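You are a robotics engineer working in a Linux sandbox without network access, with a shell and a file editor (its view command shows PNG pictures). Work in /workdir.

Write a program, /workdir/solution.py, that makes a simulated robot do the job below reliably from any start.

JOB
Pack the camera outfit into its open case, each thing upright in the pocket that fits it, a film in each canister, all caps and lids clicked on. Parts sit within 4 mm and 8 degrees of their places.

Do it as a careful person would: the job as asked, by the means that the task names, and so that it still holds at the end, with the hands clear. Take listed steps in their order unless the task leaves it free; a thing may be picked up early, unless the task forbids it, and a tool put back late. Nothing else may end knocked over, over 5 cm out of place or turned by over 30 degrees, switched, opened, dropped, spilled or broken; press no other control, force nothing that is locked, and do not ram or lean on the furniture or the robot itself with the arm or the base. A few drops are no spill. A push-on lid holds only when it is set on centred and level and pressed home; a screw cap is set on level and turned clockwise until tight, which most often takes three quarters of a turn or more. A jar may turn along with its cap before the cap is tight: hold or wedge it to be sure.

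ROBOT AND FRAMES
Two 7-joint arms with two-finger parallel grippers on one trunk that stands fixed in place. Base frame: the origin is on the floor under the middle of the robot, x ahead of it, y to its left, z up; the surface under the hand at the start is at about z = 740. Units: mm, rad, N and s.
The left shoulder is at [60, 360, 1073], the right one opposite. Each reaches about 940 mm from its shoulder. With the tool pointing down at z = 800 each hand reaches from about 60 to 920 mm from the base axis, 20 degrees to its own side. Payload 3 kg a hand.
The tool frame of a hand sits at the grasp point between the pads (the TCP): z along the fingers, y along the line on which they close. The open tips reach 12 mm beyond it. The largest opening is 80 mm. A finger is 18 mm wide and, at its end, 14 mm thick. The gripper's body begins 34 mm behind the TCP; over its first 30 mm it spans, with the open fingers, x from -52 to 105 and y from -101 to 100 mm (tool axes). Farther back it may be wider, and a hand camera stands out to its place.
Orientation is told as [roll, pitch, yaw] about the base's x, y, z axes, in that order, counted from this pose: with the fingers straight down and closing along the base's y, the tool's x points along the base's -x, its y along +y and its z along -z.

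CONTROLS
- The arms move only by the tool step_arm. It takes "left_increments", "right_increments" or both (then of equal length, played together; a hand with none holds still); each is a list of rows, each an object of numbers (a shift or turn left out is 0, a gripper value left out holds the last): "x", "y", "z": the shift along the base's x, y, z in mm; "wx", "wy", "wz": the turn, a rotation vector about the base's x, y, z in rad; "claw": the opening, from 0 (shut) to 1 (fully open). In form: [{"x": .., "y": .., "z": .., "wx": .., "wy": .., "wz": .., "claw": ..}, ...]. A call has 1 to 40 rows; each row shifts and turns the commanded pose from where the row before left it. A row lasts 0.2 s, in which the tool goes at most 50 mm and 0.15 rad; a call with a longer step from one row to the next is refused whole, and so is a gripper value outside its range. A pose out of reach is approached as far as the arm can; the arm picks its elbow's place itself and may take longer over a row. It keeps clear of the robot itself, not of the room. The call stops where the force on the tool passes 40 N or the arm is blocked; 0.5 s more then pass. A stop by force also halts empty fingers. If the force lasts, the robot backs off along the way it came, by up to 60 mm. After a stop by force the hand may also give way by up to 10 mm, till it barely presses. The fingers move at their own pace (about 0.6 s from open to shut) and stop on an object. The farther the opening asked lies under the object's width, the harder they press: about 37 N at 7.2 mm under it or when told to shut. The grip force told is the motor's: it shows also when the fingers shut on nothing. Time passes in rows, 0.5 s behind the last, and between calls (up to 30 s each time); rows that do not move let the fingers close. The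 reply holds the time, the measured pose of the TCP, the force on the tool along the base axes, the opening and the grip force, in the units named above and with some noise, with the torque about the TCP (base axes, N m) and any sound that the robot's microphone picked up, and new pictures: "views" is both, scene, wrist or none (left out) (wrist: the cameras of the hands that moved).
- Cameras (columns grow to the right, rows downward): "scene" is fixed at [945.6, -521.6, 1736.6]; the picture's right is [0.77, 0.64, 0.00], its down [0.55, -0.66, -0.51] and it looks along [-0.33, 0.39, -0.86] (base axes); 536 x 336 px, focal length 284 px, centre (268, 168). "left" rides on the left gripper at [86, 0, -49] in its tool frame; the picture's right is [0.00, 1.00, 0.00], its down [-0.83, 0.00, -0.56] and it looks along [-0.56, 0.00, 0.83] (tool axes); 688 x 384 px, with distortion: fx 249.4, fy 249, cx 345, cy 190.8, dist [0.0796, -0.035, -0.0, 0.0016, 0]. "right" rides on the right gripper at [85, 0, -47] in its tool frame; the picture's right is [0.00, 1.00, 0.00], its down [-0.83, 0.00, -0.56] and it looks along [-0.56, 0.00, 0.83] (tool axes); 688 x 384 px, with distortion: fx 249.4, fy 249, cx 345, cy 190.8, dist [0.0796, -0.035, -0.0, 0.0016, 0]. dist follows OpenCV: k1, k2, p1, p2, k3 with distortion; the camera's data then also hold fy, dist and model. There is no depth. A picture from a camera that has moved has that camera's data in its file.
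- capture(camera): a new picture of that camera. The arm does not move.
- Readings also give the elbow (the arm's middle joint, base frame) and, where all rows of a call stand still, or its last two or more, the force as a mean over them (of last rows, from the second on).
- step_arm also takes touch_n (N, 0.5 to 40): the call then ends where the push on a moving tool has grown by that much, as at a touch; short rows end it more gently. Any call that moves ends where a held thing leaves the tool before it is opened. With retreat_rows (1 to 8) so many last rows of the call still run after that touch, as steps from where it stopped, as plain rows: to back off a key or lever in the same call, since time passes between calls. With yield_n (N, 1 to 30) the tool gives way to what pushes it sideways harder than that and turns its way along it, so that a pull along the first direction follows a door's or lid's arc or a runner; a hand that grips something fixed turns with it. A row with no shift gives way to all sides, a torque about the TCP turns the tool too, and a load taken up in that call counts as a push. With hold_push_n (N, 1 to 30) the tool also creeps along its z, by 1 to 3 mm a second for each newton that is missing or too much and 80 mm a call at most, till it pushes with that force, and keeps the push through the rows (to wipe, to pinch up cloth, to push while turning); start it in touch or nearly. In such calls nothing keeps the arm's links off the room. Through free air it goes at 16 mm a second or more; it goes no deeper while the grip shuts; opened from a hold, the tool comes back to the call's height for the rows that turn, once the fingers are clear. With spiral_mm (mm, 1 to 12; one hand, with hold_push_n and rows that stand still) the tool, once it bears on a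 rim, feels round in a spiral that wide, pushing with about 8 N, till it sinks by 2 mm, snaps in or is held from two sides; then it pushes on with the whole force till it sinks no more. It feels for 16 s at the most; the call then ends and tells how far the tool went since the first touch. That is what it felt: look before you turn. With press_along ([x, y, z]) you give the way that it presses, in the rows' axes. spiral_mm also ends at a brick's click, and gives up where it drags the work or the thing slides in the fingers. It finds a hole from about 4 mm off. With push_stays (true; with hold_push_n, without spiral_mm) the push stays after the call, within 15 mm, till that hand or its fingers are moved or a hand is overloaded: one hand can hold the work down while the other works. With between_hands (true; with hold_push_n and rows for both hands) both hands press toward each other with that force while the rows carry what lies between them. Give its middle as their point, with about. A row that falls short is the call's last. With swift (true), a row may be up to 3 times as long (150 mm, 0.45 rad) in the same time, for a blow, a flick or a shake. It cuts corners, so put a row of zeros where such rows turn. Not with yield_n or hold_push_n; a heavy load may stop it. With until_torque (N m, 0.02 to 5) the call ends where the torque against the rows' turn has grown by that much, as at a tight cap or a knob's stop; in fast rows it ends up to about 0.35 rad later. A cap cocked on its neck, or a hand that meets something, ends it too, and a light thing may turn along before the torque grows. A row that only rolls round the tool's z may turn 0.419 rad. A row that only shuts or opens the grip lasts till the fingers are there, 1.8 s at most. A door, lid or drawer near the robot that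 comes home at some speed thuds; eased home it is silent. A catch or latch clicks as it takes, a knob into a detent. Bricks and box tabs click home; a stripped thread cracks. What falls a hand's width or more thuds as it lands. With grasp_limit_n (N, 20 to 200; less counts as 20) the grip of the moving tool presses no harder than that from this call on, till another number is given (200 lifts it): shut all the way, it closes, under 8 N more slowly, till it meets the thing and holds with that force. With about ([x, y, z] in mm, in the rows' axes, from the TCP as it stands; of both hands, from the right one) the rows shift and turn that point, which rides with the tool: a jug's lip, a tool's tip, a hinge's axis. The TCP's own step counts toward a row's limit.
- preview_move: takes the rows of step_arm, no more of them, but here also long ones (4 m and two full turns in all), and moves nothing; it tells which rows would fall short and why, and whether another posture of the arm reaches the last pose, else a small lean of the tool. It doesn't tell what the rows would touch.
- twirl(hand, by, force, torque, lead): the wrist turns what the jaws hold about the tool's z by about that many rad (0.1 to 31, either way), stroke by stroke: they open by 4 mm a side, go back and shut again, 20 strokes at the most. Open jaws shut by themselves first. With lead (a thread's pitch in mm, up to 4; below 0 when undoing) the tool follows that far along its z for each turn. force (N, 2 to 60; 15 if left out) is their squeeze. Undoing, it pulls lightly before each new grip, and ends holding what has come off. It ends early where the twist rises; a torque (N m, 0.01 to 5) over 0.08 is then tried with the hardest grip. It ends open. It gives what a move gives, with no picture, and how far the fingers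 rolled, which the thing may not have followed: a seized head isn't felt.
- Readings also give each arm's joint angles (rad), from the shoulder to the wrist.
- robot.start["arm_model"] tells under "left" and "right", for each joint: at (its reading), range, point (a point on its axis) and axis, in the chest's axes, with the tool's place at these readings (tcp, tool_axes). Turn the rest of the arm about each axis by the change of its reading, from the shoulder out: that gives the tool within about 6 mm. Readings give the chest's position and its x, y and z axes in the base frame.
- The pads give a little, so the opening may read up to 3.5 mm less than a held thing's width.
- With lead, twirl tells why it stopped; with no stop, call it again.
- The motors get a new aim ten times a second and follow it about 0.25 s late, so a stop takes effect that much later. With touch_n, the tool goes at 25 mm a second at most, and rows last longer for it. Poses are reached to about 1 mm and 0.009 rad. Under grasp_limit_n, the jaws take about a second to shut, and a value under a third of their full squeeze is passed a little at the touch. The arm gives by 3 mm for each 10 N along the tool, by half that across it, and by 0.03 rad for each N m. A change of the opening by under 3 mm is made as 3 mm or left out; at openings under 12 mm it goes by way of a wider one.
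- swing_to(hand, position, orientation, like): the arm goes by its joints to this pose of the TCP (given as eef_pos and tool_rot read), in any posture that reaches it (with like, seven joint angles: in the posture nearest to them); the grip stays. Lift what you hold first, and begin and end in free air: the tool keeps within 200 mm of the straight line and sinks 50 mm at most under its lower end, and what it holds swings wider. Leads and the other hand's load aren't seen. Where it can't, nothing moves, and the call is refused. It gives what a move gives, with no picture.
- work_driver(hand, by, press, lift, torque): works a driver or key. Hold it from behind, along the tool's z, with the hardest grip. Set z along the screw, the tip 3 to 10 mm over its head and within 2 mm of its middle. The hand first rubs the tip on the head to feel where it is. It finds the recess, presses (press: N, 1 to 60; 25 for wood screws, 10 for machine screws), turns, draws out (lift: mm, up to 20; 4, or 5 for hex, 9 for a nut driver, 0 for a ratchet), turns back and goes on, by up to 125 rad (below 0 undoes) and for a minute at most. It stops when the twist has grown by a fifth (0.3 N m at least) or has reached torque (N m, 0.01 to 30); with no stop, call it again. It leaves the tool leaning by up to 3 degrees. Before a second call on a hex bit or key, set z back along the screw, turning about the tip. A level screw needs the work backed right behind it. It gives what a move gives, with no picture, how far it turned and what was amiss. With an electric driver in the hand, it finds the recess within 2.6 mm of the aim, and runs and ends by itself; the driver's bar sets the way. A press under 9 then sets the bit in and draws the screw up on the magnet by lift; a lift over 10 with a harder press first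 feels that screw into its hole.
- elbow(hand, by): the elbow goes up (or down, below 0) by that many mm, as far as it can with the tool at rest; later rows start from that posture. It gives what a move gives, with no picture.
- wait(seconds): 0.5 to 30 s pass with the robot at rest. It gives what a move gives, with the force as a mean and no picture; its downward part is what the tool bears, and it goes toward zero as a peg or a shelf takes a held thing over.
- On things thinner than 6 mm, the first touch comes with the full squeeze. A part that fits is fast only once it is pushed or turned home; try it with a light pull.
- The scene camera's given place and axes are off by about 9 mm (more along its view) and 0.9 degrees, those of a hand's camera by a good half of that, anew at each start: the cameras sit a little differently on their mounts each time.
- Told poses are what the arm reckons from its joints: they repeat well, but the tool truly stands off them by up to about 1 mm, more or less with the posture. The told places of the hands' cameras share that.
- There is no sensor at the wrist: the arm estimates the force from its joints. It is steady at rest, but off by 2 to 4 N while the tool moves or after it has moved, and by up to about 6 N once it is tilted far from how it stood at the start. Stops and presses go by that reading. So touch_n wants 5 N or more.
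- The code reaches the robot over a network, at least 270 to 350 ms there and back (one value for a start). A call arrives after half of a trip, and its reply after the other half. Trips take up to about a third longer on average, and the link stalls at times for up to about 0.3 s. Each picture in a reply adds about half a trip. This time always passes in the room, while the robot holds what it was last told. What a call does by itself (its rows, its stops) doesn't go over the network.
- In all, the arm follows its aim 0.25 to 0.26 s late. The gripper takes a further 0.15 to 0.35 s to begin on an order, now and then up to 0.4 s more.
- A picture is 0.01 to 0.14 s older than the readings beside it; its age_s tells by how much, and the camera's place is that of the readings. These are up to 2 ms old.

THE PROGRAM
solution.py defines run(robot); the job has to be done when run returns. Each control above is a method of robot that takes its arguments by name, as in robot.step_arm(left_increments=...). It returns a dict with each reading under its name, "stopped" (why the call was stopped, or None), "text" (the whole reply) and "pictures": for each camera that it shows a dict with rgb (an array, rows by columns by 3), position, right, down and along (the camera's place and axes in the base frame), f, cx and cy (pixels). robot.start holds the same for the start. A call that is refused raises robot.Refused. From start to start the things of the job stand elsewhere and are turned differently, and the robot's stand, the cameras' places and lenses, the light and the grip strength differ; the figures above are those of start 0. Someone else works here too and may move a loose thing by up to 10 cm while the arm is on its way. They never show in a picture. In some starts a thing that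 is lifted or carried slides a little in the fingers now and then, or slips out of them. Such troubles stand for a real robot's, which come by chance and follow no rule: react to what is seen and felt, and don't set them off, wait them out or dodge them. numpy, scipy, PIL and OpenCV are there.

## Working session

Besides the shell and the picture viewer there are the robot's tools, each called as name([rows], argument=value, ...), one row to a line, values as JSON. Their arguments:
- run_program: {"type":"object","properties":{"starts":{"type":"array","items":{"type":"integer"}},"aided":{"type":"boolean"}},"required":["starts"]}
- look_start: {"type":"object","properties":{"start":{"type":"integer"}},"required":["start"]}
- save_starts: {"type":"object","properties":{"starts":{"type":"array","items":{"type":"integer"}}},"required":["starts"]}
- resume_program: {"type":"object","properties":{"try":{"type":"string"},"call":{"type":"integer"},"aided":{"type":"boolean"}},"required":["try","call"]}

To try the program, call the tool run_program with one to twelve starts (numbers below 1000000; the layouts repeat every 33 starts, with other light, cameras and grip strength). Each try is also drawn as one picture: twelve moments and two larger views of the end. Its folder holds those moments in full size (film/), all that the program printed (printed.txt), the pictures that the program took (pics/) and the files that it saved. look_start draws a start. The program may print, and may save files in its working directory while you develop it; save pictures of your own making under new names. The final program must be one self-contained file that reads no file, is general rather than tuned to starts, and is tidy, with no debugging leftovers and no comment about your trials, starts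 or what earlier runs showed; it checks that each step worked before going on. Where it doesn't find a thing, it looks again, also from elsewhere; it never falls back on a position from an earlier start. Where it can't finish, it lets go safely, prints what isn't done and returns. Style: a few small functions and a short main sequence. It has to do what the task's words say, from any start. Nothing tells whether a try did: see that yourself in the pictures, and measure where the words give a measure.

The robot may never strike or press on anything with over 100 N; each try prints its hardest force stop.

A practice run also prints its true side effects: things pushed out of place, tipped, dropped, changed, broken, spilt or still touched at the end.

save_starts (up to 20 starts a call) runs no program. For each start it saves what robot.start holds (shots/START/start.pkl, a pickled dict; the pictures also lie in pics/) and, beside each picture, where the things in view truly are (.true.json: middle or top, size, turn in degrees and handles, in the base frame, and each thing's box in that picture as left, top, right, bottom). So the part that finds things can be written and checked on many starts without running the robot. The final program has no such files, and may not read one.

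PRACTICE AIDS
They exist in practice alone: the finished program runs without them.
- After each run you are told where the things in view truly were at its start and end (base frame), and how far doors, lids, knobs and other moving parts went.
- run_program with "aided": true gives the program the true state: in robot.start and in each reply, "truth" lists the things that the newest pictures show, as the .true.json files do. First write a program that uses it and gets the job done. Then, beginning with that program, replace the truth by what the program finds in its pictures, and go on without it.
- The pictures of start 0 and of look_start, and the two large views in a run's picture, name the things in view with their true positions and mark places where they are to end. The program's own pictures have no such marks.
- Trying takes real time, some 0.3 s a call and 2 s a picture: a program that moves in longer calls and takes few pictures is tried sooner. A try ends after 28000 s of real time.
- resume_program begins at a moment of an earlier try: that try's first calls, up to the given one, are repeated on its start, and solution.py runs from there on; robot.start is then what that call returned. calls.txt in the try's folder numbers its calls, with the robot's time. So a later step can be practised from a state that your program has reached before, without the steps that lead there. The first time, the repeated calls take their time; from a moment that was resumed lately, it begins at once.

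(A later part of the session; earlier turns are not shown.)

```bash
cd /workdir && cat src/c_find.py src/d_plan.py src/e_grips.py; cat treg2.py
```

```text
# ---------------------------------------------------------------- finding the loose things

FOUND = 0.3  # the least share of an outline that has to agree with the pictures


def nearest_views(views, point, count):
    clear = [v for v in views if sample(v.free, v.project(point[None]))[0] > 0.5]
    return sorted(clear, key=lambda v: np.linalg.norm(v.frame()[0] - point))[:count]


def contrast(views, kind, pose, shifts=np.zeros((1, 3))):
    """For each shift of the pose: how well the outline parts something from the mat, from -1 to 1."""
    total, weight = 0.0, 10.0
    for view in views:
        probes = to_base(pose, silhouette(view, kind, pose, 6.0))
        pixels, normals = view.project(probes[0] + shifts[:, None]), across(view, probes)[1]
        inside, outside = pixels - 3 * normals, pixels + 2 * normals
        free = sample(view.free, outside, 0)
        total += (free * (sample(view.solid, inside) - sample(view.solid, outside))).sum(1)
        weight += free.sum(1)
    return total / weight


def measure(views, thing, radii, free=(0, 1)):
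    """The thing with its outline fitted to the views, and the share of the outline that agrees."""
    def outlines(pose):
        return [(view, view.greenness, silhouette(view, thing.kind, pose)) for view in views]
    pose, agree, visible = fit_edges(thing.pose, [*free] + [5] * (not is_round(thing.kind)), outlines, radii)
    return Thing(thing.kind, pose), agree / (visible + 10)


def remeasure(view, thing):
    """As measure, in one close view; a box may have been turned."""
    turns = [0] if is_round(thing.kind) else [0, 0.4, -0.4, np.pi / 2]
    fits = [measure([view], Thing(thing.kind, thing.pose + pose_of(yaw=turn)), [7, 5, 3]) for turn in turns]
    return max(fits, key=lambda fit: fit[1] - 0.1 * abs(fit[0].pose[5] - thing.pose[5]))


def top_outlines(views, kind):
    """For fit_edges: a packed canister's white part above the foam, or the blue glass that lies 3 mm deep in a lens."""
    def outlines(pose):
        for view in views:
            if kind is CANISTER:
                probes = silhouette(view, kind, pose, 1.5)
                yield view, -view.blue, probes[:, probes[0, :, 2] > FOAM - FLOOR + 3]
            else:
                probes = along(circle(kind.size[0] / 2 - 6, kind.size[2]), 2.0)
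                far = (to_base(pose, probes[0]) - pose[:3])[:, :2] @ (pose[:3] - view.frame()[0])[:2] > 0
                yield view, view.plane(red=1, blue=-1), probes - np.outer(far, [0, 0, 3])
    return outlines


def came_along(before, after, base):
    """Whether a canister or lens hangs from its cover: where its mouth showed, it is then paler or less blue."""
    width, _, height = base.kind.size
    mouth = to_base(base.pose, circle(width / 2 - (4 if base.kind is CANISTER else 8.5), height))
    mouth = mouth[np.linalg.norm(mouth - after.frame()[0], axis=1).argsort()[:7]]
    red, _, blue = np.log((after.colour(mouth) + 5) / (before.colour(mouth) + 5))
    say("along", red, blue)  # DEV
    return red > 0.9 or red - blue > 0.38


def vanished(views, thing):
    """Whether the mat shows where the thing should be."""
    core = to_base(thing.pose, beads(parts(thing.kind)[0], 8)[:, :3])
    near = [view for view in nearest_views(views, core.mean(0), 4) if np.linalg.norm(view.frame()[0] - core.mean(0)) < 520]
    return bool(near) and np.mean([sample(view.solid, view.project(core)) for view in near]) < 0.55


def paleness(view, thing):
    """How much paler its pale spots show than those at the other end: above 0 if it is taken the right way round."""
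    spots = to_base(thing.pose, np.multiply(thing.kind.pale, [[[1, 1, 1]], [[-1, 1, 1]]]))
    pixels = view.project(spots[:, np.linalg.norm(spots[0] - view.frame()[0], axis=1).argsort()[:6]])
    pale, other = np.log(sample(view.plane(red=1), pixels) + 10)
    return np.mean((pale - other) * sample(view.free, pixels).min(0))


def facing(views, thing):
    """Turns the camera, or a thing that lies on its side, the right way round."""
    backward = (thing.kind is CAMERA or thing.kind in FALLEN) and sum(paleness(view, thing) ** 3 for view in views) < 0
    return Thing(thing.kind, thing.pose + pose_of(yaw=np.pi * backward))


def solidity(views, grid):
    """How far the views, the near ones most, show something other than the mat at each point."""
    solid, seen = 1e-12, 2e-12
    for view in views:
        pixels = view.project(grid)
        free = sample(view.free, pixels, 0) / np.linalg.norm(grid - view.frame()[0], axis=2) ** 2
        solid, seen = solid + free * sample(view.solid, pixels), seen + free
    return ndimage.gaussian_filter(solid / seen, 1)


def footprints(views):
    """Where something stands on the mat: a grid on the table, its marked cells, and those on the mat."""
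    grid = np.moveaxis(np.mgrid[180:1150:3, -780:780:3, :1], 0, -1)[:, :, 0] + [0, 0, TABLE]
    low, high = (solidity(views, grid + [0, 0, height]) for height in (6, 30))
    labels, count = ndimage.label(ndimage.binary_opening(low < 0.3, iterations=3))
    if not count:
        raise Setback("the mat was not found")
    mat = cv2.convexHull(np.argwhere(labels == np.bincount(labels[labels > 0]).argmax())[:, ::-1].astype(np.int32))
    on_mat = ndimage.binary_erosion(cv2.fillConvexPoly(np.zeros(low.shape), mat, 1), iterations=3)
    return grid, on_mat & (np.maximum(low, high) > 0.65), on_mat


def guesses(views, kinds, grid, marked):
    """Yields (score, thing): the best places for each kind on each footprint."""
    depth = ndimage.distance_transform_edt(marked) * 3
    labels, count = ndimage.label(depth > 6)
    for label, kind in itertools.product(range(1, count + 1), kinds):
        spots = grid[(labels == label) & (depth > 0.3 * min(kind.size[:2]))]
        for _ in range(3):
            if not len(spots):
                break
            middle = spots.mean(0)
            near = nearest_views(views, middle + [0, 0, 6], 6)
            yaws = [0.0] if is_round(kind) else np.arange(0, np.pi, 0.12 if kind is CAMERA else 0.26)
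            scores = np.array([contrast(near, kind, pose_of(*middle, yaw=yaw), spots - middle) for yaw in yaws]).reshape(len(yaws), -1)
            turn, spot = np.unravel_index(scores.argmax(), scores.shape)
            if scores.max() < 0.25:
                break
            thing, share = measure(near, Thing(kind, pose_of(*spots[spot], yaw=yaws[turn])), [4, 4, 4])
            yield share, facing(near, thing)
            spots = spots[distance(spots, thing.blocks()) > 8]


def pick_out(found, wanted, known):
    """The best guesses that do not overlap each other or a known thing, as many of each kind as are wanted."""
    wanted, things = list(wanted), []
    for _, thing in sorted(found, key=lambda f: -f[0]):
        core = to_base(thing.pose, beads(parts(thing.kind)[0], 8)[:, :3])
        if thing.sort in wanted and distance(core, blocks_of(things + known)).min() > 2:
            wanted.remove(thing.sort)
            things.append(thing)
    return things


# ---------------------------------------------------------------- reach, clearance and paths

SIDES = {"left": 1, "right": -1}
HAND = np.vstack([beads(block, size) for block, size in [
    (box((-21, 21), (-102, 102), (35, 49)), 7), (box((-28, 28), (-103, 103), (44, 102)), 18),  # palm
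    (box((-10, 10), (40, 98), (104, 127)), 10), (box((-38, 38), (-92, -30), (112, 160)), 24),  # cable and its socket
    (box((29, 53), (-17, 17), (47, 84)), 7), (box((-115, -73), (-21, 21), (46, 88)), 21),  # block and camera
    (box((-80, -30), (-9, 9), (70, 98)), 9), (drum(92, 100, 290), 46)]])  # stalk and last link


def hand_beads(side, opening, held=()):
    """The left hand is the mirror image of the right one."""
    return np.vstack([HAND * [1, -SIDES[side], 1, 1]] + [beads(b, 4.5) for b in fingers(opening)] + [beads(b, 8) for b in held])


def posture(side, poses):
    """With the elbow up: whether the arm reaches each pose, its last joint's angle, and beads for wrist and forearm."""
    shoulder, axes = np.array([60, 360 * SIDES[side], 1073]), axes_of(poses)
    back, ahead = axes[..., 2], axes[..., 0]
    centre = poses[:, :3] + 207 * back
    inward = unit(shoulder - centre - back * ((shoulder - centre) * back).sum(1, keepdims=True))
    wrist = centre + 88 * inward
    span, home = np.linalg.norm(shoulder - wrist, axis=1), unit(shoulder - wrist)
    lateral = unit(np.cross(home, [0, 0, 1]))
    bend = np.arccos(np.clip((span ** 2 + 47620) / (785.6 * span), -1, 1))[:, None] + 0.21
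    forearm = home * np.cos(bend) + np.cross(lateral, home) * np.sin(bend)
    flex = np.arctan2((forearm * inward).sum(1), (forearm * back).sum(1))
    heading = np.arctan2(-home[:, 1], -home[:, 0]) - poses[:, 5]
    twist = np.arctan2((np.cross(inward, ahead) * back).sum(1), -(inward * ahead).sum(1))
    twist = -SIDES[side] * (heading + wrap(twist - heading))
    reached = (span < 717.5) & (span > 280) & (flex > -0.35) & (twist > -3.5) & (twist < 2.2 - np.abs(poses[:, 4]))
    bulge = unit(np.cross(back, inward)) * SIDES[side]
    links = [np.c_[wrist + f * forearm + b * bulge, np.full(len(poses), r)]
             for f, b, r in ((0, 0, 68), (0, 70, 72), (70, 75, 55), (140, 70, 55), (210, 0, 72), (280, 0, 72))]
    return reached, twist, np.stack(links, 1)


def clearance(side, poses, hand, blocks):
    """The least gap between the arm and the blocks at each pose; -inf where it is out of reach."""
    reached, _, links = posture(side, poses)
    gaps = np.full(len(poses), -np.inf)
    if reached.any():
        poses, links = poses[reached], links[reached]
        points = np.concatenate([hand[:, :3] @ axes_of(poses).transpose(0, 2, 1) + poses[:, None, :3], links[..., :3]], 1)
        radii = np.r_[hand[:, 3], links[0, :, 3]]
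        low, high = (points - radii[:, None]).min((0, 1)), (points + radii[:, None]).max((0, 1))
        near = [b for b in blocks if (np.abs(b.centre - (low + high) / 2) < np.abs(b.axes) @ b.half + (high - low) / 2 + 20).all()]
        gaps[reached] = (distance(points, near) - radii).min(1).clip(None, 20)
    return gaps


def length(shift):
    """How far the hand's parts move in such a change of pose."""
    return np.linalg.norm(shift[..., :3], axis=-1) + 110 * np.linalg.norm(shift[..., 3:], axis=-1)


def route(side, start, goal, hand, blocks):
    """Waypoints of a short, low and clear path from start to goal, or None."""
    ends = [start, goal] + [p + pose_of(x, 0, z) for p in (start, goal) for x in (0, -50) for z in (20, 45, 75, 115, 170, 250)]
    ends += [pose_of(480, 250 * SIDES[side], TABLE + 290, yaw=p[5]) for p in (start, goal)]
    ys = np.arange(min(start[1], goal[1]) - 140, max(start[1], goal[1]) + 180, 90)
    vias = [np.r_[x, y, z, p[3:]] for p in (start, goal) for x in range(420, 830, 100) for y in ys for z in TABLE + np.array([130, 190, 290])]
    nodes = np.array(ends + vias)
    least = np.minimum(clearance(side, nodes[:2], hand, blocks), 2) - 1

    def clear(poses):
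        margin = (least + 0.2 * length(poses[:, None] - nodes[:2])).min(1).clip(None, 14)
        return clearance(side, poses, hand, blocks) > margin

    keep = np.r_[True, True, clear(nodes[2:])]
    count, nodes = keep[:len(ends)].sum(), nodes[keep]
    height = (nodes[:, 2] + nodes[:, 2, None]) / 2 - TABLE
    cost = length(nodes - nodes[:, None]) * (1 + height / 400) + 30
    cost[count:, count:] = 0
    passed = set()
    for _ in range(1500):
        before = dijkstra(cost, indices=1, return_predecessors=True)[1]
        if before[0] < 0:
            return None
        path = [0]
        while path[-1] != 1:
            path.append(before[path[-1]])
        for a, b in set(zip(path, path[1:])) - passed:
            if clear(np.linspace(nodes[a], nodes[b], int(length(nodes[a] - nodes[b]) / 10) + 3)[1:-1]).all():
                passed.add((a, b))
            else:
                cost[a, b] = cost[b, a] = 0
        if passed.issuperset(zip(path, path[1:])):
            return nodes[path[1:]]
    return None


# ---------------------------------------------------------------- choosing grips

Grip = namedtuple("Grip", "side hold width")  # hold: the hand's pose in the frame of the thing
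Stance = namedtuple("Stance", "gap pose opening")  # pose: the thing's, turned as the hand takes or leaves it
UPRIGHT, SLANTING = (0, 0.15, -0.15, 0.3, -0.3), (0.45, 0.6, 0.7, 0.8)
UP = pose_of(z=40)  # the straight way onto a thing or a seat
ROOMY, TIGHT = 6.0, 2.0


def faces(kind, tilt):
    """Where the jaws may shut on it, as (x, y, turn, width, depth). The camera is held over its mount or, slanting, beside its prism."""
    x, y, _ = kind.size
    if kind is CAMERA:
        return [(-28, 0, np.pi, y, x)] if tilt > 0.4 else [(8, -6, turn, 46, x) for turn in (0, np.pi)]
    if is_round(kind):
        return [(0, 0, 0, y, x)]
    if kind.upright:  # leaves its top free for the other hand
        return [(min(kind.upright.grips[-1] - 16 - x / 2, 0), 0, turn, y, x) for turn in (0, np.pi)]
    return [(0, 0, 0, y, x), (0, 0, np.pi / 2, x, y)]


def grips(kind, tilts):
    """The ways to hold such a thing. A slanting hand grips deeper, if need be askew, and at its longest reach a little short."""
    for tilt, tips, side in itertools.product(tilts, kind.grips, SIDES):
        height = max(tips - 12 * (tilt > 0.4), 2.5) + 12 * np.cos(tilt) + 9 * abs(np.sin(tilt))
        short = 6 * (tilt > 0.75 and tips > 3)
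        skews = (0, 0.25, -0.25, 0.5, -0.5) if tilt > 0.4 and not is_round(kind) else (0,)
        for (x, y, turn, width, depth), skew in itertools.product(faces(kind, tilt), skews):
            cos, sin, yaw = np.cos(skew), abs(np.sin(skew)), turn + skew
            span = min(width * cos + depth * sin, (width + 22 * sin) / cos)
            yield Grip(side, pose_of(x + short * np.cos(yaw), y + short * np.sin(yaw), height, tilt, yaw), span)


def stance(grip, thing, blocks, spares=(9,)):
    """The roomiest way of having this grip on the thing, or None."""
    period = 0.2 if is_round(thing.kind) else np.pi if thing.kind in (FLASH, METER) else 2 * np.pi
    poses = np.array([thing.pose + pose_of(yaw=turn) for turn in period * np.arange(-int(13 / period), 13 / period)])
    hands = np.c_[axes_of(poses) @ grip.hold[:3] + poses[:, :3], poses[:, 3:] + grip.hold[3:]]
    reached, twist, _ = posture(grip.side, hands)
    if not reached.any():
        return None
    best = None
    for opening in np.minimum(np.add(spares, grip.width), 80):
        gaps = np.full(len(poses), ROOMY)
        for share in (0, 1, 0.5):
            left = gaps > TIGHT
            gaps[left] = np.minimum(gaps[left], clearance(grip.side, hands[left] + share * UP, hand_beads(grip.side, opening), blocks))
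        choice = np.where(gaps > TIGHT, gaps - np.abs(twist + 0.5) / 4, -np.inf).argmax()
        if gaps[choice] > (best.gap + 1 if best else TIGHT):
            best = Stance(gaps[choice], poses[choice], opening)
    return best


def takes(thing, blocks):
    """Yields each (grip, stance) with which the thing can be picked up, however it then hangs."""
    for grip in grips(thing.kind, UPRIGHT + SLANTING):
        if take := stance(grip, thing, blocks + thing.blocks(), (16, 9)):
            yield grip, take


def merit(grip, take, put=None):
    """Prefers room round the hand, an upright hand, square jaws and the nearer arm."""
    slant = 12 * abs(grip.hold[4]) + 6 * abs(np.sin(2 * grip.hold[5]))
    return take.gap + (put or take).gap - slant + SIDES[grip.side] * take.pose[1] / 300 - grip.width / 50


def can_carry(thing, grip, take, put, blocks):
    hand = hand_beads(grip.side, grip.width, placed(parts(thing.kind), inverse(grip.hold)))
    return route(grip.side, compose(take.pose, grip.hold) + UP, compose(put.pose, grip.hold) + UP, hand, blocks) is not None


# regression of calibration and the first stock: treg2.py RUNPREFIX...
import sys,glob,re,time
from ov import *
from tj import R
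sol.say=lambda *a:None
F=[];_p=sol.pick_out
def spy(found,w,k): F[:]=found;return _p(found,w,k)
sol.pick_out=spy
def off(t): return min([np.hypot(*(x['centre'][:2]-t.pose[:2])) for x in T if x['name']==NAMES.get(t.kind.name,t.kind.name)],default=99)
for f in sorted(sum([glob.glob('runs/%s*/log.pkl'%a) for a in sys.argv[1:]],[])):
    t0=time.time();L,m,V=load(f);tr=open(f[:-7]+'trace.txt').read().split('\nstock')[0];n=int(re.findall(r' log (\d+)',tr)[-1]);out=[]
    w=World(R());views=[]
    for h in SIDES:
        vs=[V(d,h) for d in L[1:n+1] if d['hand']==h];cal=[v.mask([]) for v in vs if v.tool[2]<1000];views+=vs
        w.case,a,b=fit_edges(spot_case(cal[:1],POCKETS)[1],[0,1,2,5],pocket_outlines(cal,POCKETS),[14,12,9,7,5,4,3,2],[m[h]])
        out.append('%.2f d%.2f'%(a/b,np.abs(m[h]-L[-1]['extra']['mounts'][h]).max()))
    take_stock(w,views,FOUND);T=sum([d.get('truth',[]) for d in L[:n+1]],[]);err=[]
    for t in w.loose:
        c=[np.hypot(*(x['centre'][:2]-t.pose[:2])) for x in T if x['name']==NAMES.get(t.kind.name,t.kind.name)]
        if min(c,default=99)>9: err.append((t.kind.name,t.pose[:2].round()))
    S={t:s for s,t in F if t in w.loose};M=[]
    for s,t in F:
        if t in S: continue
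        on=[u for u in S if np.hypot(*(u.pose-t.pose)[:2])<25]
        if any(u.kind is t.kind for u in on): continue
        M.append((round(float(max([min([S[u] for u in S if u.kind is t.kind],default=0)]+[S[u] for u in on])-s),2),round(float(s),2),t.kind.name,[u.kind.name for u in on]))
    print(f[5:-8].replace('start',''),'least',round(min(S.values()),2),'margin',min(M),'missing',[k.name for k in w.missing()],[e for e in err if 'lid' not in e[0]],flush=True)
```

```bash
cd /workdir && cat src/f_arm.py src/g_world.py src/h_handle.py
```

```text
# ---------------------------------------------------------------- the arms


class Arm:
    def __init__(self, robot, side):
        self.robot, self.side, self.mount, self.tint = robot, side, np.zeros(6), np.ones(3)
        self.kind, self.hold, self.span = None, None, 0.0  # what it holds, the hand's pose in that thing's frame, the grip's width
        self.aim, self.moves, self.clicked = pose_of(), 0, False
        self.rest = pose_of(490, 590 * SIDES[side], TABLE + 290)
        self.note(robot.start)
        self.clear = self.pose  # the last pose in free air, to which it retreats

    @property
    def held(self):
        return placed(parts(self.kind), inverse(self.hold)) if self.kind else []

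    def beads(self):
        return hand_beads(self.side, self.width, self.held)

    def note(self, reply, disturbed=False):
        """Takes in a reply. The commanded pose is reckoned as a mean of the readings since it was last disturbed."""
        self.reply, self.width = reply, reply[f"{self.side}_width"]
        self.pose = np.r_[reply[f"{self.side}_eef_pos"], reply[f"{self.side}_tool_rot"]]
        self.pose[5] = self.aim[5] + wrap(self.pose[5] - self.aim[5])
        self.moves = 1 if disturbed or reply["stopped"] or length(self.pose - self.aim) > 5 else self.moves + 1
        self.aim = self.aim + (self.pose - self.aim) / self.moves
        self.clicked |= "snap" in reply.get("text", "")
        if self.kind and ("left the tool" in reply["text"] or self.width < self.span / 2):
            self.slipped()

    def take(self, kind, hold):
        self.kind, self.hold, self.span = kind, hold.copy(), self.width

    def slipped(self):
        """The fingers shut on nothing, or catch the thing anew; it may then dangle from them by its whole diagonal."""
        kind, self.kind, self.clear = self.kind, None, self.pose
        self.jaws(0)
        if self.width > 3:
            diagonal = np.linalg.norm(kind.size)
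            self.clear = self.pose + pose_of(z=diagonal - self.hold[2] + 15)
            self.take(kind, pose_of(z=diagonal, pitch=self.pose[4], yaw=self.hold[5]))
        raise Setback(f"the {kind.name} slipped")

    def rows(self, goal, count):
        poses, self.aim = np.linspace(self.aim, goal, count + 1), np.array(goal)
        turns = Rotation.from_matrix(axes_of(poses[1:]) @ axes_of(poses[:-1]).transpose(0, 2, 1)).as_rotvec()
        return [dict(zip(("x", "y", "z", "wx", "wy", "wz"), row)) for row in np.c_[np.diff(poses[:, :3], axis=0), turns].tolist()]

    def step(self, rows, **options):
        self.note(self.robot.step_arm(**{f"{self.side}_increments": rows}, **options), "hold_push_n" in options)

    def move(self, goal, pace=None, **options):
        """Goes straight to the pose, by pace mm a row; tells whether it got there."""
        shift = goal - self.aim
        pace = pace or (20 if self.kind else 45)
        count = int(max(np.linalg.norm(shift[:3]) / pace, np.linalg.norm(shift[3:]) / (0.08 if self.kind else 0.14))) + 1
        for part in np.linspace(self.aim, goal, (count + 39) // 40 + 1)[1:]:
            self.step(self.rows(part, min(count, 40)), **options)
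            if self.reply["stopped"]:
                return False
        return length(self.pose - goal) < 8

    def lower(self, height, force=7, pace=4):
        """Goes straight down to that height or till it pushes with that force; tells whether it got there."""
        return self.move(self.aim + pose_of(z=height - self.aim[2]), pace, touch_n=force)

    def settle(self, goal):
        """Works off the small error that friction leaves in the hand's place and turn."""
        for _ in range(4):
            error = (goal - self.pose) * [1, 1, 0, 0.6, 0.6, 0.6]
            if length(error) > 0.65:
                self.move(self.aim + error - pose_of(z=0.5))

    def feel(self, spiral):
        """Pushes down lightly, feeling round in a spiral of that width if any."""
        self.step([{}] * 12, hold_push_n=10, press_along=[0, 0, -1], **({"spiral_mm": spiral} if spiral else {}))

    def press(self, height):
        """Presses slowly and firmly on what comes to rest at that height, and eases off. The arm gives like a spring."""
        beyond = height - 19
        self.lower(beyond, force=27, pace=1.5)
        say("pressed", round(self.pose[2] - height, 1))  # DEV
        if not self.reply["stopped"]:
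            self.step([{"z": float(self.pose[2] - beyond)}])

    def retreat(self):
        if not any(length(self.pose - self.clear) < 6 or self.move(self.clear, pace=10) for _ in range(3)):
            self.clear = self.pose
            raise Setback(f"the {self.side} hand did not come clear")

    def raise_elbow(self):
        """Paths are planned with the elbow up, from where it strays over time."""
        shoulder = [60, 360 * SIDES[self.side], 1073]
        lateral = unit(np.cross(to_base(self.pose, np.array([0, 0, 207])) - shoulder, [0, 0, 1]))
        if abs(np.subtract(self.reply[f"{self.side}_elbow"], shoulder) @ lateral) > 70:
            self.note(self.robot.elbow(hand=self.side, by=200))

    def reach(self, pose):
        """Goes straight to a pose in free air."""
        if not self.move(pose):
            raise Setback(f"the {self.side} hand did not get to {pose[:3].round()}")
        self.clear = pose

    def travel(self, goal, blocks):
        path = route(self.side, self.aim, goal, self.beads(), blocks)
        if path is None:
            raise Setback(f"the {self.side} hand has no way to {goal[:3].round()}")
        for pose in path:
            if length(pose - self.aim) > 120:
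                self.raise_elbow()
            self.reach(pose)

    def jaws(self, opening):
        self.step([{"claw": opening / 80}])

    def nearby(self, pose, heights, hand, blocks):
        """The first roomy pose, if any, at these heights above the given one or a little nearer to the robot."""
        poses = np.array([pose + pose_of(x, 0, z) for z in heights for x in (0, -45)])
        return poses[clearance(self.side, poses, hand, blocks) > 8][:1]

    def spread(self, opening, blocks):
        """Sets the jaws, having first moved to where nothing lies between or beside them."""
        half = max(self.width, opening) / 2 + 14
        for pose in self.nearby(self.aim, (0, 15, 30, 60), hand_beads(self.side, opening, [box((-9, 9), (-half, half), (-12, 7))]), blocks):
            if length(pose - self.aim) > 1:
                self.travel(pose, blocks)
        self.jaws(opening)

    def look(self):
        return View(self.robot.capture(camera=self.side)["pictures"][self.side], self)

    def tour(self, poses, blocks):
        """Pictures from those of the poses that are in reach and clear."""
        views = []
        for pose in poses:
            if clearance(self.side, pose[None], self.beads(), blocks) > 8:
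                self.travel(pose, blocks)
                views.append(self.look())
        return views

    def park(self, blocks):
        if length(self.pose - self.rest) > 10:
            self.travel(self.rest, blocks)

    def unwind(self, blocks, limit=1.3):
        """Work near the robot can wind the shoulder or the wrist round to its stop; at rest they swing back."""
        angles = np.abs(self.reply[f"{self.side}_joint angles"])
        if max(angles[2], angles[4] - 0.5) > limit:
            self.park(blocks)
            self.note(self.robot.swing_to(hand=self.side, position=self.rest[:3].tolist(), orientation=[0, 0, 0], like=[0, 0, 0, 2.3, 0, 1, 0]))


# ---------------------------------------------------------------- what is where

GROUND = box((100, 1200), (-800, 800), (TABLE - 45, TABLE - 5))
UNSEEN = box((150, 1200), (-800, 800), (TABLE, TABLE + 100))  # the room that things not yet found may take up
SURVEY = [(470, 150, 0.2, 0), (470, 450, 0.2, 0), (690, 480, 0.3, 0), (690, 230, 0.3, 0), (750, 480, 0.3, -1.6),
          (900, 500, 0.6, -3.0), (900, 220, 0.6, -3.3), (860, 30, 0.6, -3.5), (560, 350, 0.3, -3.1)]  # x, y, pitch, yaw; left hand


class World:
    def __init__(self, robot):
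        self.robot, self.arms = robot, {side: Arm(robot, side) for side in SIDES}
        self.case, self.home, self.mat = None, None, np.zeros((0, 3))
        self.loose, self.packed, self.todo = [], [], list(seats())
        self.strayed, self.tries = set(), Counter()  # the kinds that had to be searched for; the tries at each seat

    def missing(self):
        return list((Counter(seat.kind for seat in self.todo) - Counter(thing.sort for thing in self.loose)).elements())

    def fixed(self, shift=0.0):
        return [GROUND] + placed(CASE_PARTS + blocks_of(self.packed), self.case + shift)

    def blocks(self, without=None):
        return self.fixed() + blocks_of(thing for thing in self.loose if thing is not without)

    def use(self, side):
        """This side's arm, with the other one out of its way."""
        for arm in self.arms.values():
            if arm.side != side:
                arm.park(self.blocks())
        if not self.arms[side].kind:
            self.arms[side].unwind(self.blocks())
        return self.arms[side]


def find_case(world):
    """The rough pose of the case, from the first pictures or else from other places."""
    arms = world.arms.values()
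    score, world.case = spot_case([View(world.robot.start["pictures"][arm.side], arm) for arm in arms], POCKETS)
    for arm, y in itertools.product(arms, (200, 400)):
        if score < 0.45:
            score, world.case = spot_case(arm.tour([pose_of(560, y * SIDES[arm.side], TABLE + 330)], [UNSEEN]), POCKETS)
    if score < 0.45:
        raise Setback("the case was not found")


def calibrate(world, side):
    """Finds the hand camera's true mount and the case's exact pose from pictures of the pockets."""
    arm, s = world.use(side), SIDES[side]
    stands = [(-20, 0, 220, 0, 0), (-30, 50, 145, 0.45, 0), (-30, -50, 145, 0.45, 0), (-60, 0, 160, -0.3, 0),
              (-30, 0, 160, 0, s), (-30, 0, 160, 0, -1.1 * s), (-30, 0, 160, 0.3, -2 * s)]
    views = [view.mask([]) for view in arm.tour([world.case + pose_of(*stand) for stand in stands], world.fixed() + [UNSEEN])]
    rough = spot_case(views[:1], POCKETS)[1]
    world.case, agree, visible = fit_edges(rough, [0, 1, 2, 5], pocket_outlines(views, POCKETS), [14, 12, 9, 7, 5, 4, 3, 2], [arm.mount])
    if agree < 0.6 * visible:
        arm.mount[:] = 0
        raise Setback(f"the {side} camera could not be calibrated")
    arm.tint[:] = foam_tint(views[0], world.case)
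    return views


def track_case(world, views, hidden=()):
    """Measures the case anew by its empty pockets."""
    empty = [pocket for pocket in POCKETS if not in_pocket(world.packed, pocket[1:])]
    views = [view.mask(placed(CASE_PARTS[2:6] + blocks_of(world.packed), world.case) + placed(hidden, view.tool)) for view in views]
    for radii, doubt in (([7, 5, 3, 2], 5.0), ([30, 22, 15, 10, 7, 5, 3, 2], 30.0)):
        case, agree, visible = fit_edges(world.case, [0, 1, 5], pocket_outlines(views, empty), radii, doubt=doubt)
        say("track", (case - world.case).round(3), agree, visible)  # DEV
        if agree >= 0.5 * visible:
            world.case = case
            return
    raise Setback("the case is not where it was")


def survey(world, side):
    """Pictures of this side of the table, from above all that may stand on it."""
    arm, blocks = world.arms[side], world.fixed() + [UNSEEN]
    arm.travel([*arm.nearby(arm.aim, range(0, 160, 20), arm.beads(), blocks), arm.rest][0], world.blocks())
    poses = [pose_of(x, y * SIDES[side], TABLE + 285, pitch, yaw * SIDES[side]) for x, y, pitch, yaw in SURVEY]
    return world.use(side).tour(poses, blocks)


def take_stock(world, views, least):
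    """Forgets the things that have left their places and looks for all that are missing."""
    views = [view.mask(placed(CASE_BULK + blocks_of(world.packed), world.case)) for view in views]
    world.loose = [thing for thing in world.loose if not vanished(views, thing)]
    grid, marked, on_mat = footprints(views)
    marked &= distance(grid + [0, 0, 6], blocks_of(world.loose)) > 5
    world.mat = max(world.mat, grid[::8, ::8][ndimage.binary_erosion(on_mat, iterations=25)[::8, ::8]], key=len)
    kinds = {*world.missing(), *(kind for kind in FALLEN if kind.upright in world.missing() and world.home is not None)}
    found = [(score, thing) for score, thing in guesses(views, kinds, grid, marked) if score > least]
    world.loose += pick_out(found, world.missing(), world.loose)
    say("stock", [(t.kind.name, t.pose[:2].round().tolist()) for t in world.loose], "missing", [k.name for k in world.missing()])  # DEV


def search(world):
    """Looks for missing things, first with the hand that worked last."""
    views = []
    world.strayed.update(world.missing())
    for side, least in zip(sorted(SIDES, key=lambda side: -world.arms[side].reply["time_s"]), (0.55, FOUND)):
        if world.missing():
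            views += survey(world, side)
            take_stock(world, views, least)


# ---------------------------------------------------------------- picking up and setting down


def sight(world, arm):
    return arm.look().mask(placed(CASE_BULK, world.case))


def check_hold(world, arm):
    """Measures how the held thing sits in the fingers."""
    view, pose = sight(world, arm), compose(arm.pose, inverse(arm.hold))
    held, share = measure([view], Thing(arm.kind, pose), [5, 3, 2])
    say("held", (compose(inverse(held.pose), arm.pose) - arm.hold).round(3), round(share, 2))  # DEV
    for slip in (0, 12, 24):
        lower, better = measure([view], Thing(arm.kind, pose - pose_of(z=slip)), [5, 3, 2], (0, 1, 2))
        if lower.pose[2] < pose[2] - 5 and better > max(share + 0.1, 0.5):
            arm.hold[:3] = compose(inverse(lower.pose), arm.pose)[:3]
            raise Setback(f"the {arm.kind.name} slid in the fingers")
    if share > 0.35:
        arm.hold[:2] = compose(inverse(held.pose), arm.pose)[:2]


def pick_up(world, thing, grip, take):
    """Measures the thing from just above, grips it and lifts it."""
    arm = world.use(grip.side)
    arm.spread(take.opening, world.blocks())
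    arm.travel(compose(take.pose, grip.hold) + UP, world.blocks())
    mark("hover", thing)  # DEV
    seen, share = remeasure(sight(world, arm), thing)
    say("seen", (seen.pose - thing.pose).round(3), round(share, 2))  # DEV
    world.loose.remove(thing)
    if share < FOUND or length(seen.pose - thing.pose) > 14:
        world.loose += [] if share < FOUND else [seen]
        raise Setback(f"the {thing.kind.name} is not where it was")
    goal = compose(take.pose + seen.pose - thing.pose, grip.hold)
    arm.reach(goal + UP)
    if not arm.lower(goal[2]) and arm.pose[2] > goal[2] + 2.5:
        raise Setback(f"the hand met something on its way to the {thing.kind.name}")
    arm.jaws(0)
    if not min(thing.kind.size[:2]) - 4 < arm.width < grip.width + 2:
        raise Setback(f"the fingers missed the {thing.kind.name}")
    arm.take(thing.kind, grip.hold + pose_of(z=arm.pose[2] - goal[2]))
    arm.retreat()
    mark("lifted", thing)  # DEV
    check_hold(world, arm)
    return arm


def let_go(arm, opening):
    arm.kind = None
    arm.jaws(opening)
    arm.retreat()


def come_clear(world):
    """Takes both hands back into free air, whatever the step before has left them in."""
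    for arm in world.arms.values():
        if not arm.kind and length(arm.pose - arm.clear) > 6:
            arm.jaws(min(arm.width + 9, 80))
        arm.retreat()


def set_down(world, arm, put):
    """Stands the held thing on the mat, by touch, and measures where it stands."""
    thing, goal = Thing(arm.kind, put.pose), compose(put.pose, arm.hold)
    world.use(arm.side).travel(goal + UP, world.blocks())
    arm.lower(TABLE)
    let_go(arm, put.opening)
    mark("set", thing)  # DEV
    seen, share = remeasure(sight(world, arm), thing)
    say("stands", (seen.pose - thing.pose).round(3), round(share, 2))  # DEV
    if share < FOUND:
        raise Setback(f"the {thing.kind.name} does not stand where it was put")
    world.loose.append(seen)


def seat_views(world, arm, entry):
    """Pictures of the case from beside the seat and from right above it."""
    views = arm.tour(arm.nearby(entry, (45, 25, 10), arm.beads(), world.blocks()), world.blocks())
    arm.travel(entry, world.blocks())
    return views + [arm.look()]


def find_base(world, seat, views, hidden):
    """The canister or lens under the seat, as it truly stands."""
    stack = in_pocket(world.packed, seat.pose)
    base, others = stack[0], placed(blocks_of(thing for thing in world.packed if thing not in stack), world.case)
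    views = [view.mask(others + placed(hidden, view.tool)) for view in views]
    pose, agree, visible = fit_edges(compose(world.case, base.pose), [0, 1], top_outlines(views, base.kind), [6, 4, 2], doubt=3.0)
    say("base", (pose - compose(world.case, base.pose)).round(2), agree, visible)  # DEV
    if agree < 0.4 * visible:
        raise Setback(f"the packed {base.kind.name} is not where it was")
    return Thing(base.kind, pose)


def is_home(arm, goal):
    return arm.pose[2] < goal[2] + 3.3


def touch_down(arm, goal, height):
    arm.move(goal + pose_of(z=height), pace=8)
    arm.settle(goal)
    arm.lower(goal[2] - 3)
    say("lowered", (arm.pose - goal).round(3))  # DEV


def push_in(arm, goal, height=37):
    """Lowers the held thing into its hole, feeling for it if need be; tells whether it is home."""
    touch_down(arm, goal, height)
    for spiral in (5, 0):
        if not is_home(arm, goal):
            arm.feel(spiral)
    return is_home(arm, goal)


def click_on(arm, goal, base, before):
    """Presses a lid or cap on and, where no click is heard, tries it with a short pull; tells whether it holds."""
    arm.clicked = False
    touch_down(arm, goal, 14)
    arm.press(goal[2])
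    if not arm.clicked:
        arm.feel(3)
        arm.press(goal[2])
    if arm.clicked:
        return True
    seated = np.r_[arm.pose[:2], goal[2:]]
    arm.move(arm.pose + pose_of(z=22), pace=6)
    if not (came_along(before, arm.look(), base) and push_in(arm, seated, 22)):
        return False
    arm.press(goal[2])
    return True


def insert(world, arm, seat, put):
    """Measures the seat from close by and puts the held thing there."""
    place = compose(inverse(world.case), put.pose)
    mark("seat", seat)  # DEV
    views = seat_views(world, arm, compose(put.pose, arm.hold) + UP)
    if seat.kind in (FILM, *COVERS):
        base = find_base(world, seat, views, arm.held)
        goal = compose(np.r_[base.pose[:2], put.pose[2:]], arm.hold)
    else:
        track_case(world, views, arm.held)
        goal = compose(compose(world.case, place), arm.hold)
    arm.clear = goal + UP
    if not (click_on(arm, goal, base, views[-1]) if seat.kind in COVERS else push_in(arm, goal)):
        if seat.kind in COVERS and seat.kind in world.strayed:  # it may have landed on its top
            arm.kind = upturned(seat.kind)
        raise Setback(f"the {seat.kind.name} did not go home")
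    say("seated", True, (arm.pose - goal).round(3))  # DEV
    let_go(arm, put.opening)
    mark("after", seat); arm.look()  # DEV
    world.todo.remove(seat)
    world.packed.append(seat)
```

```bash
cd /workdir && cat src/i_job.py; cat dev_head.py dev_run.py
```

```text
# ---------------------------------------------------------------- making room

WALL = pose_of(0, 173.6, 56)  # where the left hand pinches the case's wall, with the jaws WALL_OPENING apart on the way there
WALL_OPENING = 20
LIGHTEN = pose_of(z=4)  # takes some of the case's weight
HIDDEN = 4.0


def gap_between(thing, blocks):
    balls = np.vstack([beads(block, 8) for block in thing.blocks()])
    return (distance(balls[:, :3], blocks) - balls[:, 3]).min()


def free_spots(world, thing, grip, wanted, reserved):
    """Yields, the nearest first, stances that leave the thing in the open, where a wanted grip can take it up again."""
    blocks, spots = world.blocks(thing), world.mat[np.linalg.norm(world.mat - thing.pose[:3], axis=1).argsort()]
    others = placed(CASE_BULK, world.case) + blocks_of(t for t in world.loose if t is not thing) + list(reserved)
    spans = {side: np.hypot(spots[:, 0] - 60, spots[:, 1] - 360 * s) for side, s in SIDES.items()}
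    spots = spots[(spans[grip.side] < 760 + 120 * abs(grip.hold[4])) & (np.min([spans[g.side] for g in wanted], 0) < 750)
                  & (spots[:, 0] > 330) & (distance(spots + [0, 0, 10], others) > min(thing.kind.size[:2]) / 2 + 42)]
    for spot, turn in itertools.product(spots[:120], [0] if is_round(thing.kind) else [0, 0.6, -0.6, 1.2, -1.2, 2, -2, 3]):
        aside = Thing(thing.kind, pose_of(*spot, yaw=thing.pose[5] + turn))
        if gap_between(aside, others) > 40 and (put := stance(grip, aside, blocks, (16,))) and put.gap == ROOMY:
            nudged = [Thing(aside.kind, aside.pose + pose_of(yaw=yaw)) for yaw in (-0.12, 0.12)]
            if any(all((take := stance(g, t, blocks, (16,))) and take.gap == ROOMY for t in nudged) for g in wanted):
                yield put


def move_aside(world, thing, wanted=(), reserved=(), patience=2):
    """Stands the thing on a free spot, and before it the neighbours that keep the hand from it."""
    wanted = wanted or list(grips(thing.kind, [0]))
    for grip, take in sorted(takes(thing, world.blocks(thing)), key=lambda way: -merit(*way))[:5]:
        for put in itertools.islice(free_spots(world, thing, grip, wanted, reserved), 5):
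            if can_carry(thing, grip, take, put, world.blocks(thing)):
                say("ASIDE", thing.kind.name, thing.pose[:2].round(), put.pose[:2].round(), grip.side, grip.hold[4], round(take.gap, 1))  # DEV
                return set_down(world, pick_up(world, thing, grip, take), put)
    crowds = [in_the_way(world, [(grip.side, compose(take.pose, grip.hold) + UP * [[0], [0.5], [1]], take.opening)], [], thing)
              for grip, take in takes(thing, world.fixed())]
    if not patience or not any(crowds):
        raise Setback(f"found no way to move the {thing.kind.name}")
    for other in min(filter(None, crowds), key=len):
        if other in world.loose:
            move_aside(world, other, (), [*reserved, *placed([drum(200, 0, 100)], thing.pose)], patience - 1)
    return move_aside(world, thing, wanted, reserved, patience - 1)


def in_the_way(world, hands, blocks, but=None):
    """The loose things that would be too near these blocks or the hands, each given as (side, poses, opening)."""
    def hit(thing):
        return (gap_between(thing, blocks) < min(12, gap_between(thing, placed(CASE_BULK, world.case)) - 0.5)
                or any(clearance(side, poses, hand_beads(side, opening), thing.blocks()).min() < 4 for side, poses, opening in hands))
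    return [thing for thing in world.loose if thing is not but and hit(thing)]


def wall_hold(side, case):
    return compose(case, WALL * [1, SIDES[side], 1, 1, 1, 1])


def trouble(thing, blocks):
    """How awkward the blocks make it to take the thing: 0 for not at all, up to 2, and HIDDEN where there is no way."""
    return next((1.2 * abs(grip.hold[4]) + (ROOMY - take.gap) / 4 for grip, take in takes(thing, blocks)), HIDDEN)


def trouble_after(world, thing, shift):
    """As trouble, once the case has been slid by that much, give or take a little."""
    return max(trouble(thing, world.fixed(shift + pose_of(4, y))) for y in (-5, 5))


def sweep(world, legs):
    """What sliding the case along the legs takes: the hands' poses and the room that the case sweeps."""
    shifts = np.vstack([np.linspace(0, legs[0], 5), np.linspace(legs[0], sum(legs), 5)])
    hands = [(side, wall_hold(side, world.case) + np.vstack([shifts, UP, sum(legs) + UP]), WALL_OPENING) for side in SIDES]
    room = [block for shift in shifts for block in placed(CASE_BULK, world.case + shift)]
    return hands, room


def plan_slide(world, stuck):
    """The legs of the slide that frees most of these things with least clearing."""
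    options = []
    for x, y in itertools.product((-60, -100, -140, -180), (0, 70, -70, 140, -140, 210, -210)):
        legs = [pose_of(x), pose_of(y=y)]
        hands, room = sweep(world, legs)
        crowd = in_the_way(world, hands, room)
        if all(posture(side, poses)[0].all() for side, poses, _ in hands) and not set(crowd) & set(stuck):
            troubles = [trouble_after(world, thing, sum(legs)) for thing in stuck]
            if min(troubles) < HIDDEN:
                options.append((sum(troubles) + 0.7 * len(crowd) + (abs(y) - x / 2) / 250, legs))
    if not options:
        raise Setback("found no way to the things behind the lid")
    return min(options, key=lambda option: option[0])[1]


def slide(world, legs):
    """Pinches both side walls of the case and slides it along the legs."""
    arms = list(world.arms.values())
    for arm in sorted(arms, key=lambda arm: -arm.reply["time_s"]):
        arm.unwind(world.blocks())
        arm.spread(WALL_OPENING, world.blocks())
        arm.travel(wall_hold(arm.side, world.case) + UP, world.blocks())
    mark("slide", None)  # DEV
    track_case(world, [arm.look() for arm in arms])
    for arm in arms:
        arm.reach(wall_hold(arm.side, world.case) + UP)
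        if not arm.lower(arm.clear[2] - UP[2]):
            raise Setback("the fingers met something beside the case's wall")
        arm.jaws(0)
    for leg in [LIGHTEN, *(leg for leg in legs if length(leg) > 6), -LIGHTEN]:
        count = int(length(leg) / 4) + 1
        for _ in range(calls := count // 40 + 1):
            before = arms[0].pose
            reply = world.robot.step_arm(**{f"{arm.side}_increments": arm.rows(arm.aim + leg / calls, count // calls) for arm in arms})
            moved = pose_of(*(np.subtract(reply["left_eef_pos"], before[:3]))[:2])
            world.case = world.case + moved
            for arm in arms:
                arm.note(reply)
                arm.clear = arm.clear + moved
            if reply["stopped"]:
                raise Setback("the case did not slide")
    for arm in arms:
        let_go(arm, WALL_OPENING)
    track_case(world, [arm.look() for arm in arms])


def make_room(world):
    """Slides the case off any things behind its lid, stands them in the open and slides it back; tells whether it had to."""
    x, y = (world.home - world.case)[:2]
    away = np.hypot(x, y) > 25
    stuck = [thing for thing in world.loose if trouble(thing, [GROUND]) < HIDDEN
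             and (trouble_after(world, thing, pose_of(x, y)) if away else trouble(thing, world.fixed())) == HIDDEN]
    if not (away or stuck):
        return False
    legs = [pose_of(y=y), pose_of(x)] if away else plan_slide(world, stuck)
    say("SLIDE", [t.kind.name for t in stuck], sum(legs)[:2])  # DEV
    hands, room = sweep(world, legs)
    freed = sorted((thing for thing in stuck if trouble(thing, world.fixed()) < HIDDEN), key=lambda thing: thing.pose[0])
    for thing in freed + in_the_way(world, hands, room):
        if thing in world.loose:
            move_aside(world, thing, (), room + placed([box((-130, 260), (-210, 210), (0, 100))], world.home))
    slide(world, legs)
    return True


# ---------------------------------------------------------------- standing up what has fallen


def meet(giver, taker):
    """The hands meet in front of the robot, and the empty one takes the fallen thing by its top."""
    fallen, kind, s = giver.kind, giver.kind.upright, SIDES[giver.side]
    grip = [grip for grip in grips(kind, [0]) if grip.width == fallen.size[1]][-1]
    if fallen in FALLEN:
        top, given, taken = [1, 0, 0], [0, -1, -2 * s], [0, -1, 2 * s]  # turns in eighths
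    else:
        top, given, taken = [0, 0, -1], [-2 * s, 1, 0], [2 * s, -1, 0]
    taker.jaws(grip.width + 16)
    giver.reach(compose(np.r_[500, 0, TABLE + 250, np.multiply(given, np.pi / 4)], giver.hold))
    held = Thing(fallen, compose(giver.pose, inverse(giver.hold)))
    spot = np.multiply(top, grip.hold[2] - kind.size[2] / 2) + [0, 0, fallen.size[2] / 2]
    goal = np.r_[to_base(held.pose, spot), np.multiply(taken, np.pi / 4)]
    taker.reach(compose(goal, 2 * UP))
    mark("meet", held); say("pale", fallen in FALLEN and [paleness(arm.look().mask([]), held) for arm in (giver, taker)])  # DEV
    if fallen in FALLEN and sum(paleness(arm.look().mask([]), held) for arm in (giver, taker)) < -0.25:
        giver.hold = compose(pose_of(yaw=np.pi), giver.hold)
        raise Setback(f"the {fallen.name} lay the other way round")
    if not taker.move(goal, pace=5, touch_n=10):
        raise Setback(f"the {taker.side} hand met something on its way to the {fallen.name}")
    taker.jaws(0)
    if not grip.width - 11 < taker.width < grip.width + 2:
        raise Setback(f"the {taker.side} hand missed the {fallen.name}")
    taker.take(kind, grip.hold)
    giver.clear = compose(giver.pose, 2 * UP)
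    let_go(giver, grip.width + 16)


def hand_over(world, giver):
    """The meeting of the hands, begun and ended at their places of rest."""
    taker = next(arm for arm in world.arms.values() if arm is not giver)
    for arm in (giver, taker):
        arm.unwind(world.blocks(), 0)
    try:
        meet(giver, taker)
    finally:
        come_clear(world)
        for arm in (taker, giver):
            arm.reach(arm.rest)
            arm.unwind(world.blocks())


def stand_up(world, thing):
    """Picks the thing up with its top away from the hand's camera, and hands it over."""
    wanted = [grip for grip in grips(thing.kind, (0, -0.15, -0.3)) if grip.hold[5] == 0]
    ways = [(grip, take) for grip in wanted if (take := stance(grip, thing, world.blocks(), (16, 9)))]
    if ways:
        say("RIGHT", thing.kind.name, thing.pose.round(2))  # DEV
        hand_over(world, pick_up(world, thing, *max(ways, key=lambda way: merit(*way))))
    else:
        move_aside(world, thing, wanted)


# ---------------------------------------------------------------- the job


def next_seat(world):
    """The seat that is due. One whose thing is missing, or that has been tried too often, waits for the others."""
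    at_hand = {thing.kind for thing in world.loose}
    due = [seat for seat in world.todo if seat is in_pocket(world.todo, seat.pose)[0]]
    seat = min(due, key=lambda seat: (seat.kind not in at_hand, world.tries[seat] // 7))
    world.tries[seat] += 1
    return seat


def fill(world, seat):
    """Packs a thing into the seat or, where no one grip serves at both ends, stands it where one does."""
    goal = Thing(seat.kind, compose(world.case, seat.pose))
    puts = [(grip, put) for grip in grips(seat.kind, UPRIGHT) if (put := stance(grip, goal, world.blocks()))]
    things = [thing for thing in world.loose if thing.kind is seat.kind]
    if not (puts and things):
        raise Setback(f"found no {'way to seat the ' * bool(things)}{seat.kind.name}")
    ways = [(thing, grip, take, put) for thing in things for grip, put in puts if (take := stance(grip, thing, world.blocks(), (16, 9)))]
    for thing, grip, take, put in sorted(ways, key=lambda way: -merit(*way[1:])):
        if can_carry(thing, grip, take, put, world.blocks(thing)):
            say("PACK", thing.kind.name, thing.pose[:2].round(), grip.side, grip.hold[2:].round(2), round(take.gap, 1), round(put.gap, 1))  # DEV
            return insert(world, pick_up(world, thing, grip, take), seat, put)
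    best = max(merit(grip, put) for grip, put in puts)
    thing = max(things, key=lambda thing: max((merit(*way) for way in takes(thing, world.blocks(thing))), default=-99))
    return move_aside(world, thing, [grip for grip, put in puts if merit(grip, put) > best - 1.5])


def free_hands(world):
    """Brings both hands clear and empty."""
    come_clear(world)
    for arm in world.arms.values():
        if arm.kind:
            thing, grip = Thing(arm.kind, compose(arm.pose, inverse(arm.hold))), Grip(arm.side, arm.hold, arm.width)
            spots = free_spots(world, thing, grip, list(grips(arm.kind, [0])), [])
            if not (put := next(spots, None)):
                raise Setback(f"found no spot for the {arm.kind.name}")
            set_down(world, arm, put)


def work(world):
    """Does what is due next; tells whether all is done."""
    free_hands(world)
    if world.home is None:
        find_case(world)
        take_stock(world, [view for side in SIDES for view in calibrate(world, side) + survey(world, side)], FOUND)
        world.home = world.case
    search(world)
    fallen = [thing for thing in world.loose if thing.kind.upright]
    if make_room(world):
        return False
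    if fallen:
        stand_up(world, fallen[0])
    elif world.todo:
        fill(world, next_seat(world))
    return not world.todo and length(world.case - world.home) < 25


def withdraw(world):
    free_hands(world)
    for arm in world.arms.values():
        arm.park(world.blocks())
    return True


def persist(step, world, rounds, patience):
    """Repeats the step till it is done, or has failed that often with nothing packed in between."""
    setbacks = Counter()
    for _ in range(rounds):
        try:
            if step(world):
                return
        except (Setback, world.robot.Refused) as setback:
            print("setback:", setback)
            say("SETBACK", setback)  # DEV
            setbacks[len(world.todo)] += 1
            if setbacks[len(world.todo)] >= patience:
                return


def run(robot):
    world = World(robot)
    persist(work, world, 80, 8)
    persist(withdraw, world, 4, 4)
    print("not packed: " + ", ".join(seat.kind.name for seat in world.todo) if world.todo else "all packed")


# ================================================================ practice wrapper
import pickle, time, traceback, resource
LOG = []
_out = open("trace.txt", "w")
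_log = open("log.pkl", "wb")


def say(*a):
    print(*a, file=_out, flush=True)


def keep(d):
    d = dict(d, pictures={k: dict(p, rgb=cv2.imencode(".jpg", p["rgb"], [cv2.IMWRITE_JPEG_QUALITY, 96, cv2.IMWRITE_JPEG_SAMPLING_FACTOR, cv2.IMWRITE_JPEG_SAMPLING_FACTOR_444])[1]) for k, p in d["pictures"].items()})
    pickle.dump(d, _log); _log.flush(); LOG.append(0)


class Spy:
    def __init__(self, robot):
        self.r, self.start, self.Refused, self.last, self.n = robot, robot.start, robot.Refused, robot.start, 0
        keep(dict(robot.start, tag="start", hand="left"))
        self.tag, self.extra = "", {}

    def __getattr__(self, name):
        def call(**k):
            if self.n > 2200: raise SystemError('too many calls')
            d = getattr(self.r, name)(**k); self.n += 1
            if name == "capture":
                if WORLD and WORLD[0].case is not None and not self.tag: mark("look", None)
                keep({**self.last, **d, "tag": self.tag, "hand": k["camera"], "n": self.n, "extra": self.extra}); say(self.n, "capture", k["camera"], "log", len(LOG) - 1, self.tag)
                if not self.tag.startswith(("seat", "slide")): self.tag = ""
            elif "time_s" in d:
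                self.last = d
                for h in ("left", "right"):
                    if h + "_increments" in k or k.get("hand") == h:
                        rows = k.get(h + "_increments", [{}]); opt = {a: b for a, b in k.items() if "incre" not in a}
                        if name == "swing_to": opt = "SWING"
                        extra = [l for l in d["text"].split("\n") if not l.startswith(("time_s", "left", "right", "chest", "stopped", "stops so far"))]
                        say(self.n, d["time_s"], h[0], len(rows), opt or "", "claw" if "claw" in rows[0] else "", d[h + "_eef_pos"], d[h + "_tool_rot"], "F", d[h + "_wrist_force"], "w", d[h + "_width"], "q", np.round(d[h + "_joint angles"], 2).tolist(), "elb", np.round(d[h + "_elbow"]).tolist(), (d["stopped"] or "")[:110], extra or "")
            return d
        return call


_run = run


def mark(tag, thing):
    SPY.tag = tag + ":" + (thing.kind.name if thing else "")
    w = WORLD[0]
    SPY.extra = dict(case=w.case.copy(), thing=thing and (thing.kind.name, thing.pose.copy()), mounts={s: a.mount.copy() for s, a in w.arms.items()}, tints={s: a.tint.copy() for s, a in w.arms.items()},
                     holds={s: (a.kind.name, a.hold.copy()) for s, a in w.arms.items() if a.kind}, packed=len(w.packed),
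                     loose=[(t.kind.name, t.pose.copy()) for t in w.loose])


WORLD = []
_init = World.__init__


def _new(self, robot):
    _init(self, robot); WORLD.append(self)


World.__init__ = _new


def run(robot):
    global SPY
    np.set_printoptions(suppress=True, linewidth=200)
    SPY = Spy(robot); t = time.time()
    try:
        _run(SPY)
    except Exception:
        say(traceback.format_exc()); print(traceback.format_exc()[-400:])
    say("real", time.time() - t, "cpu", time.process_time(), "MB", resource.getrusage(0).ru_maxrss // 1000)
```

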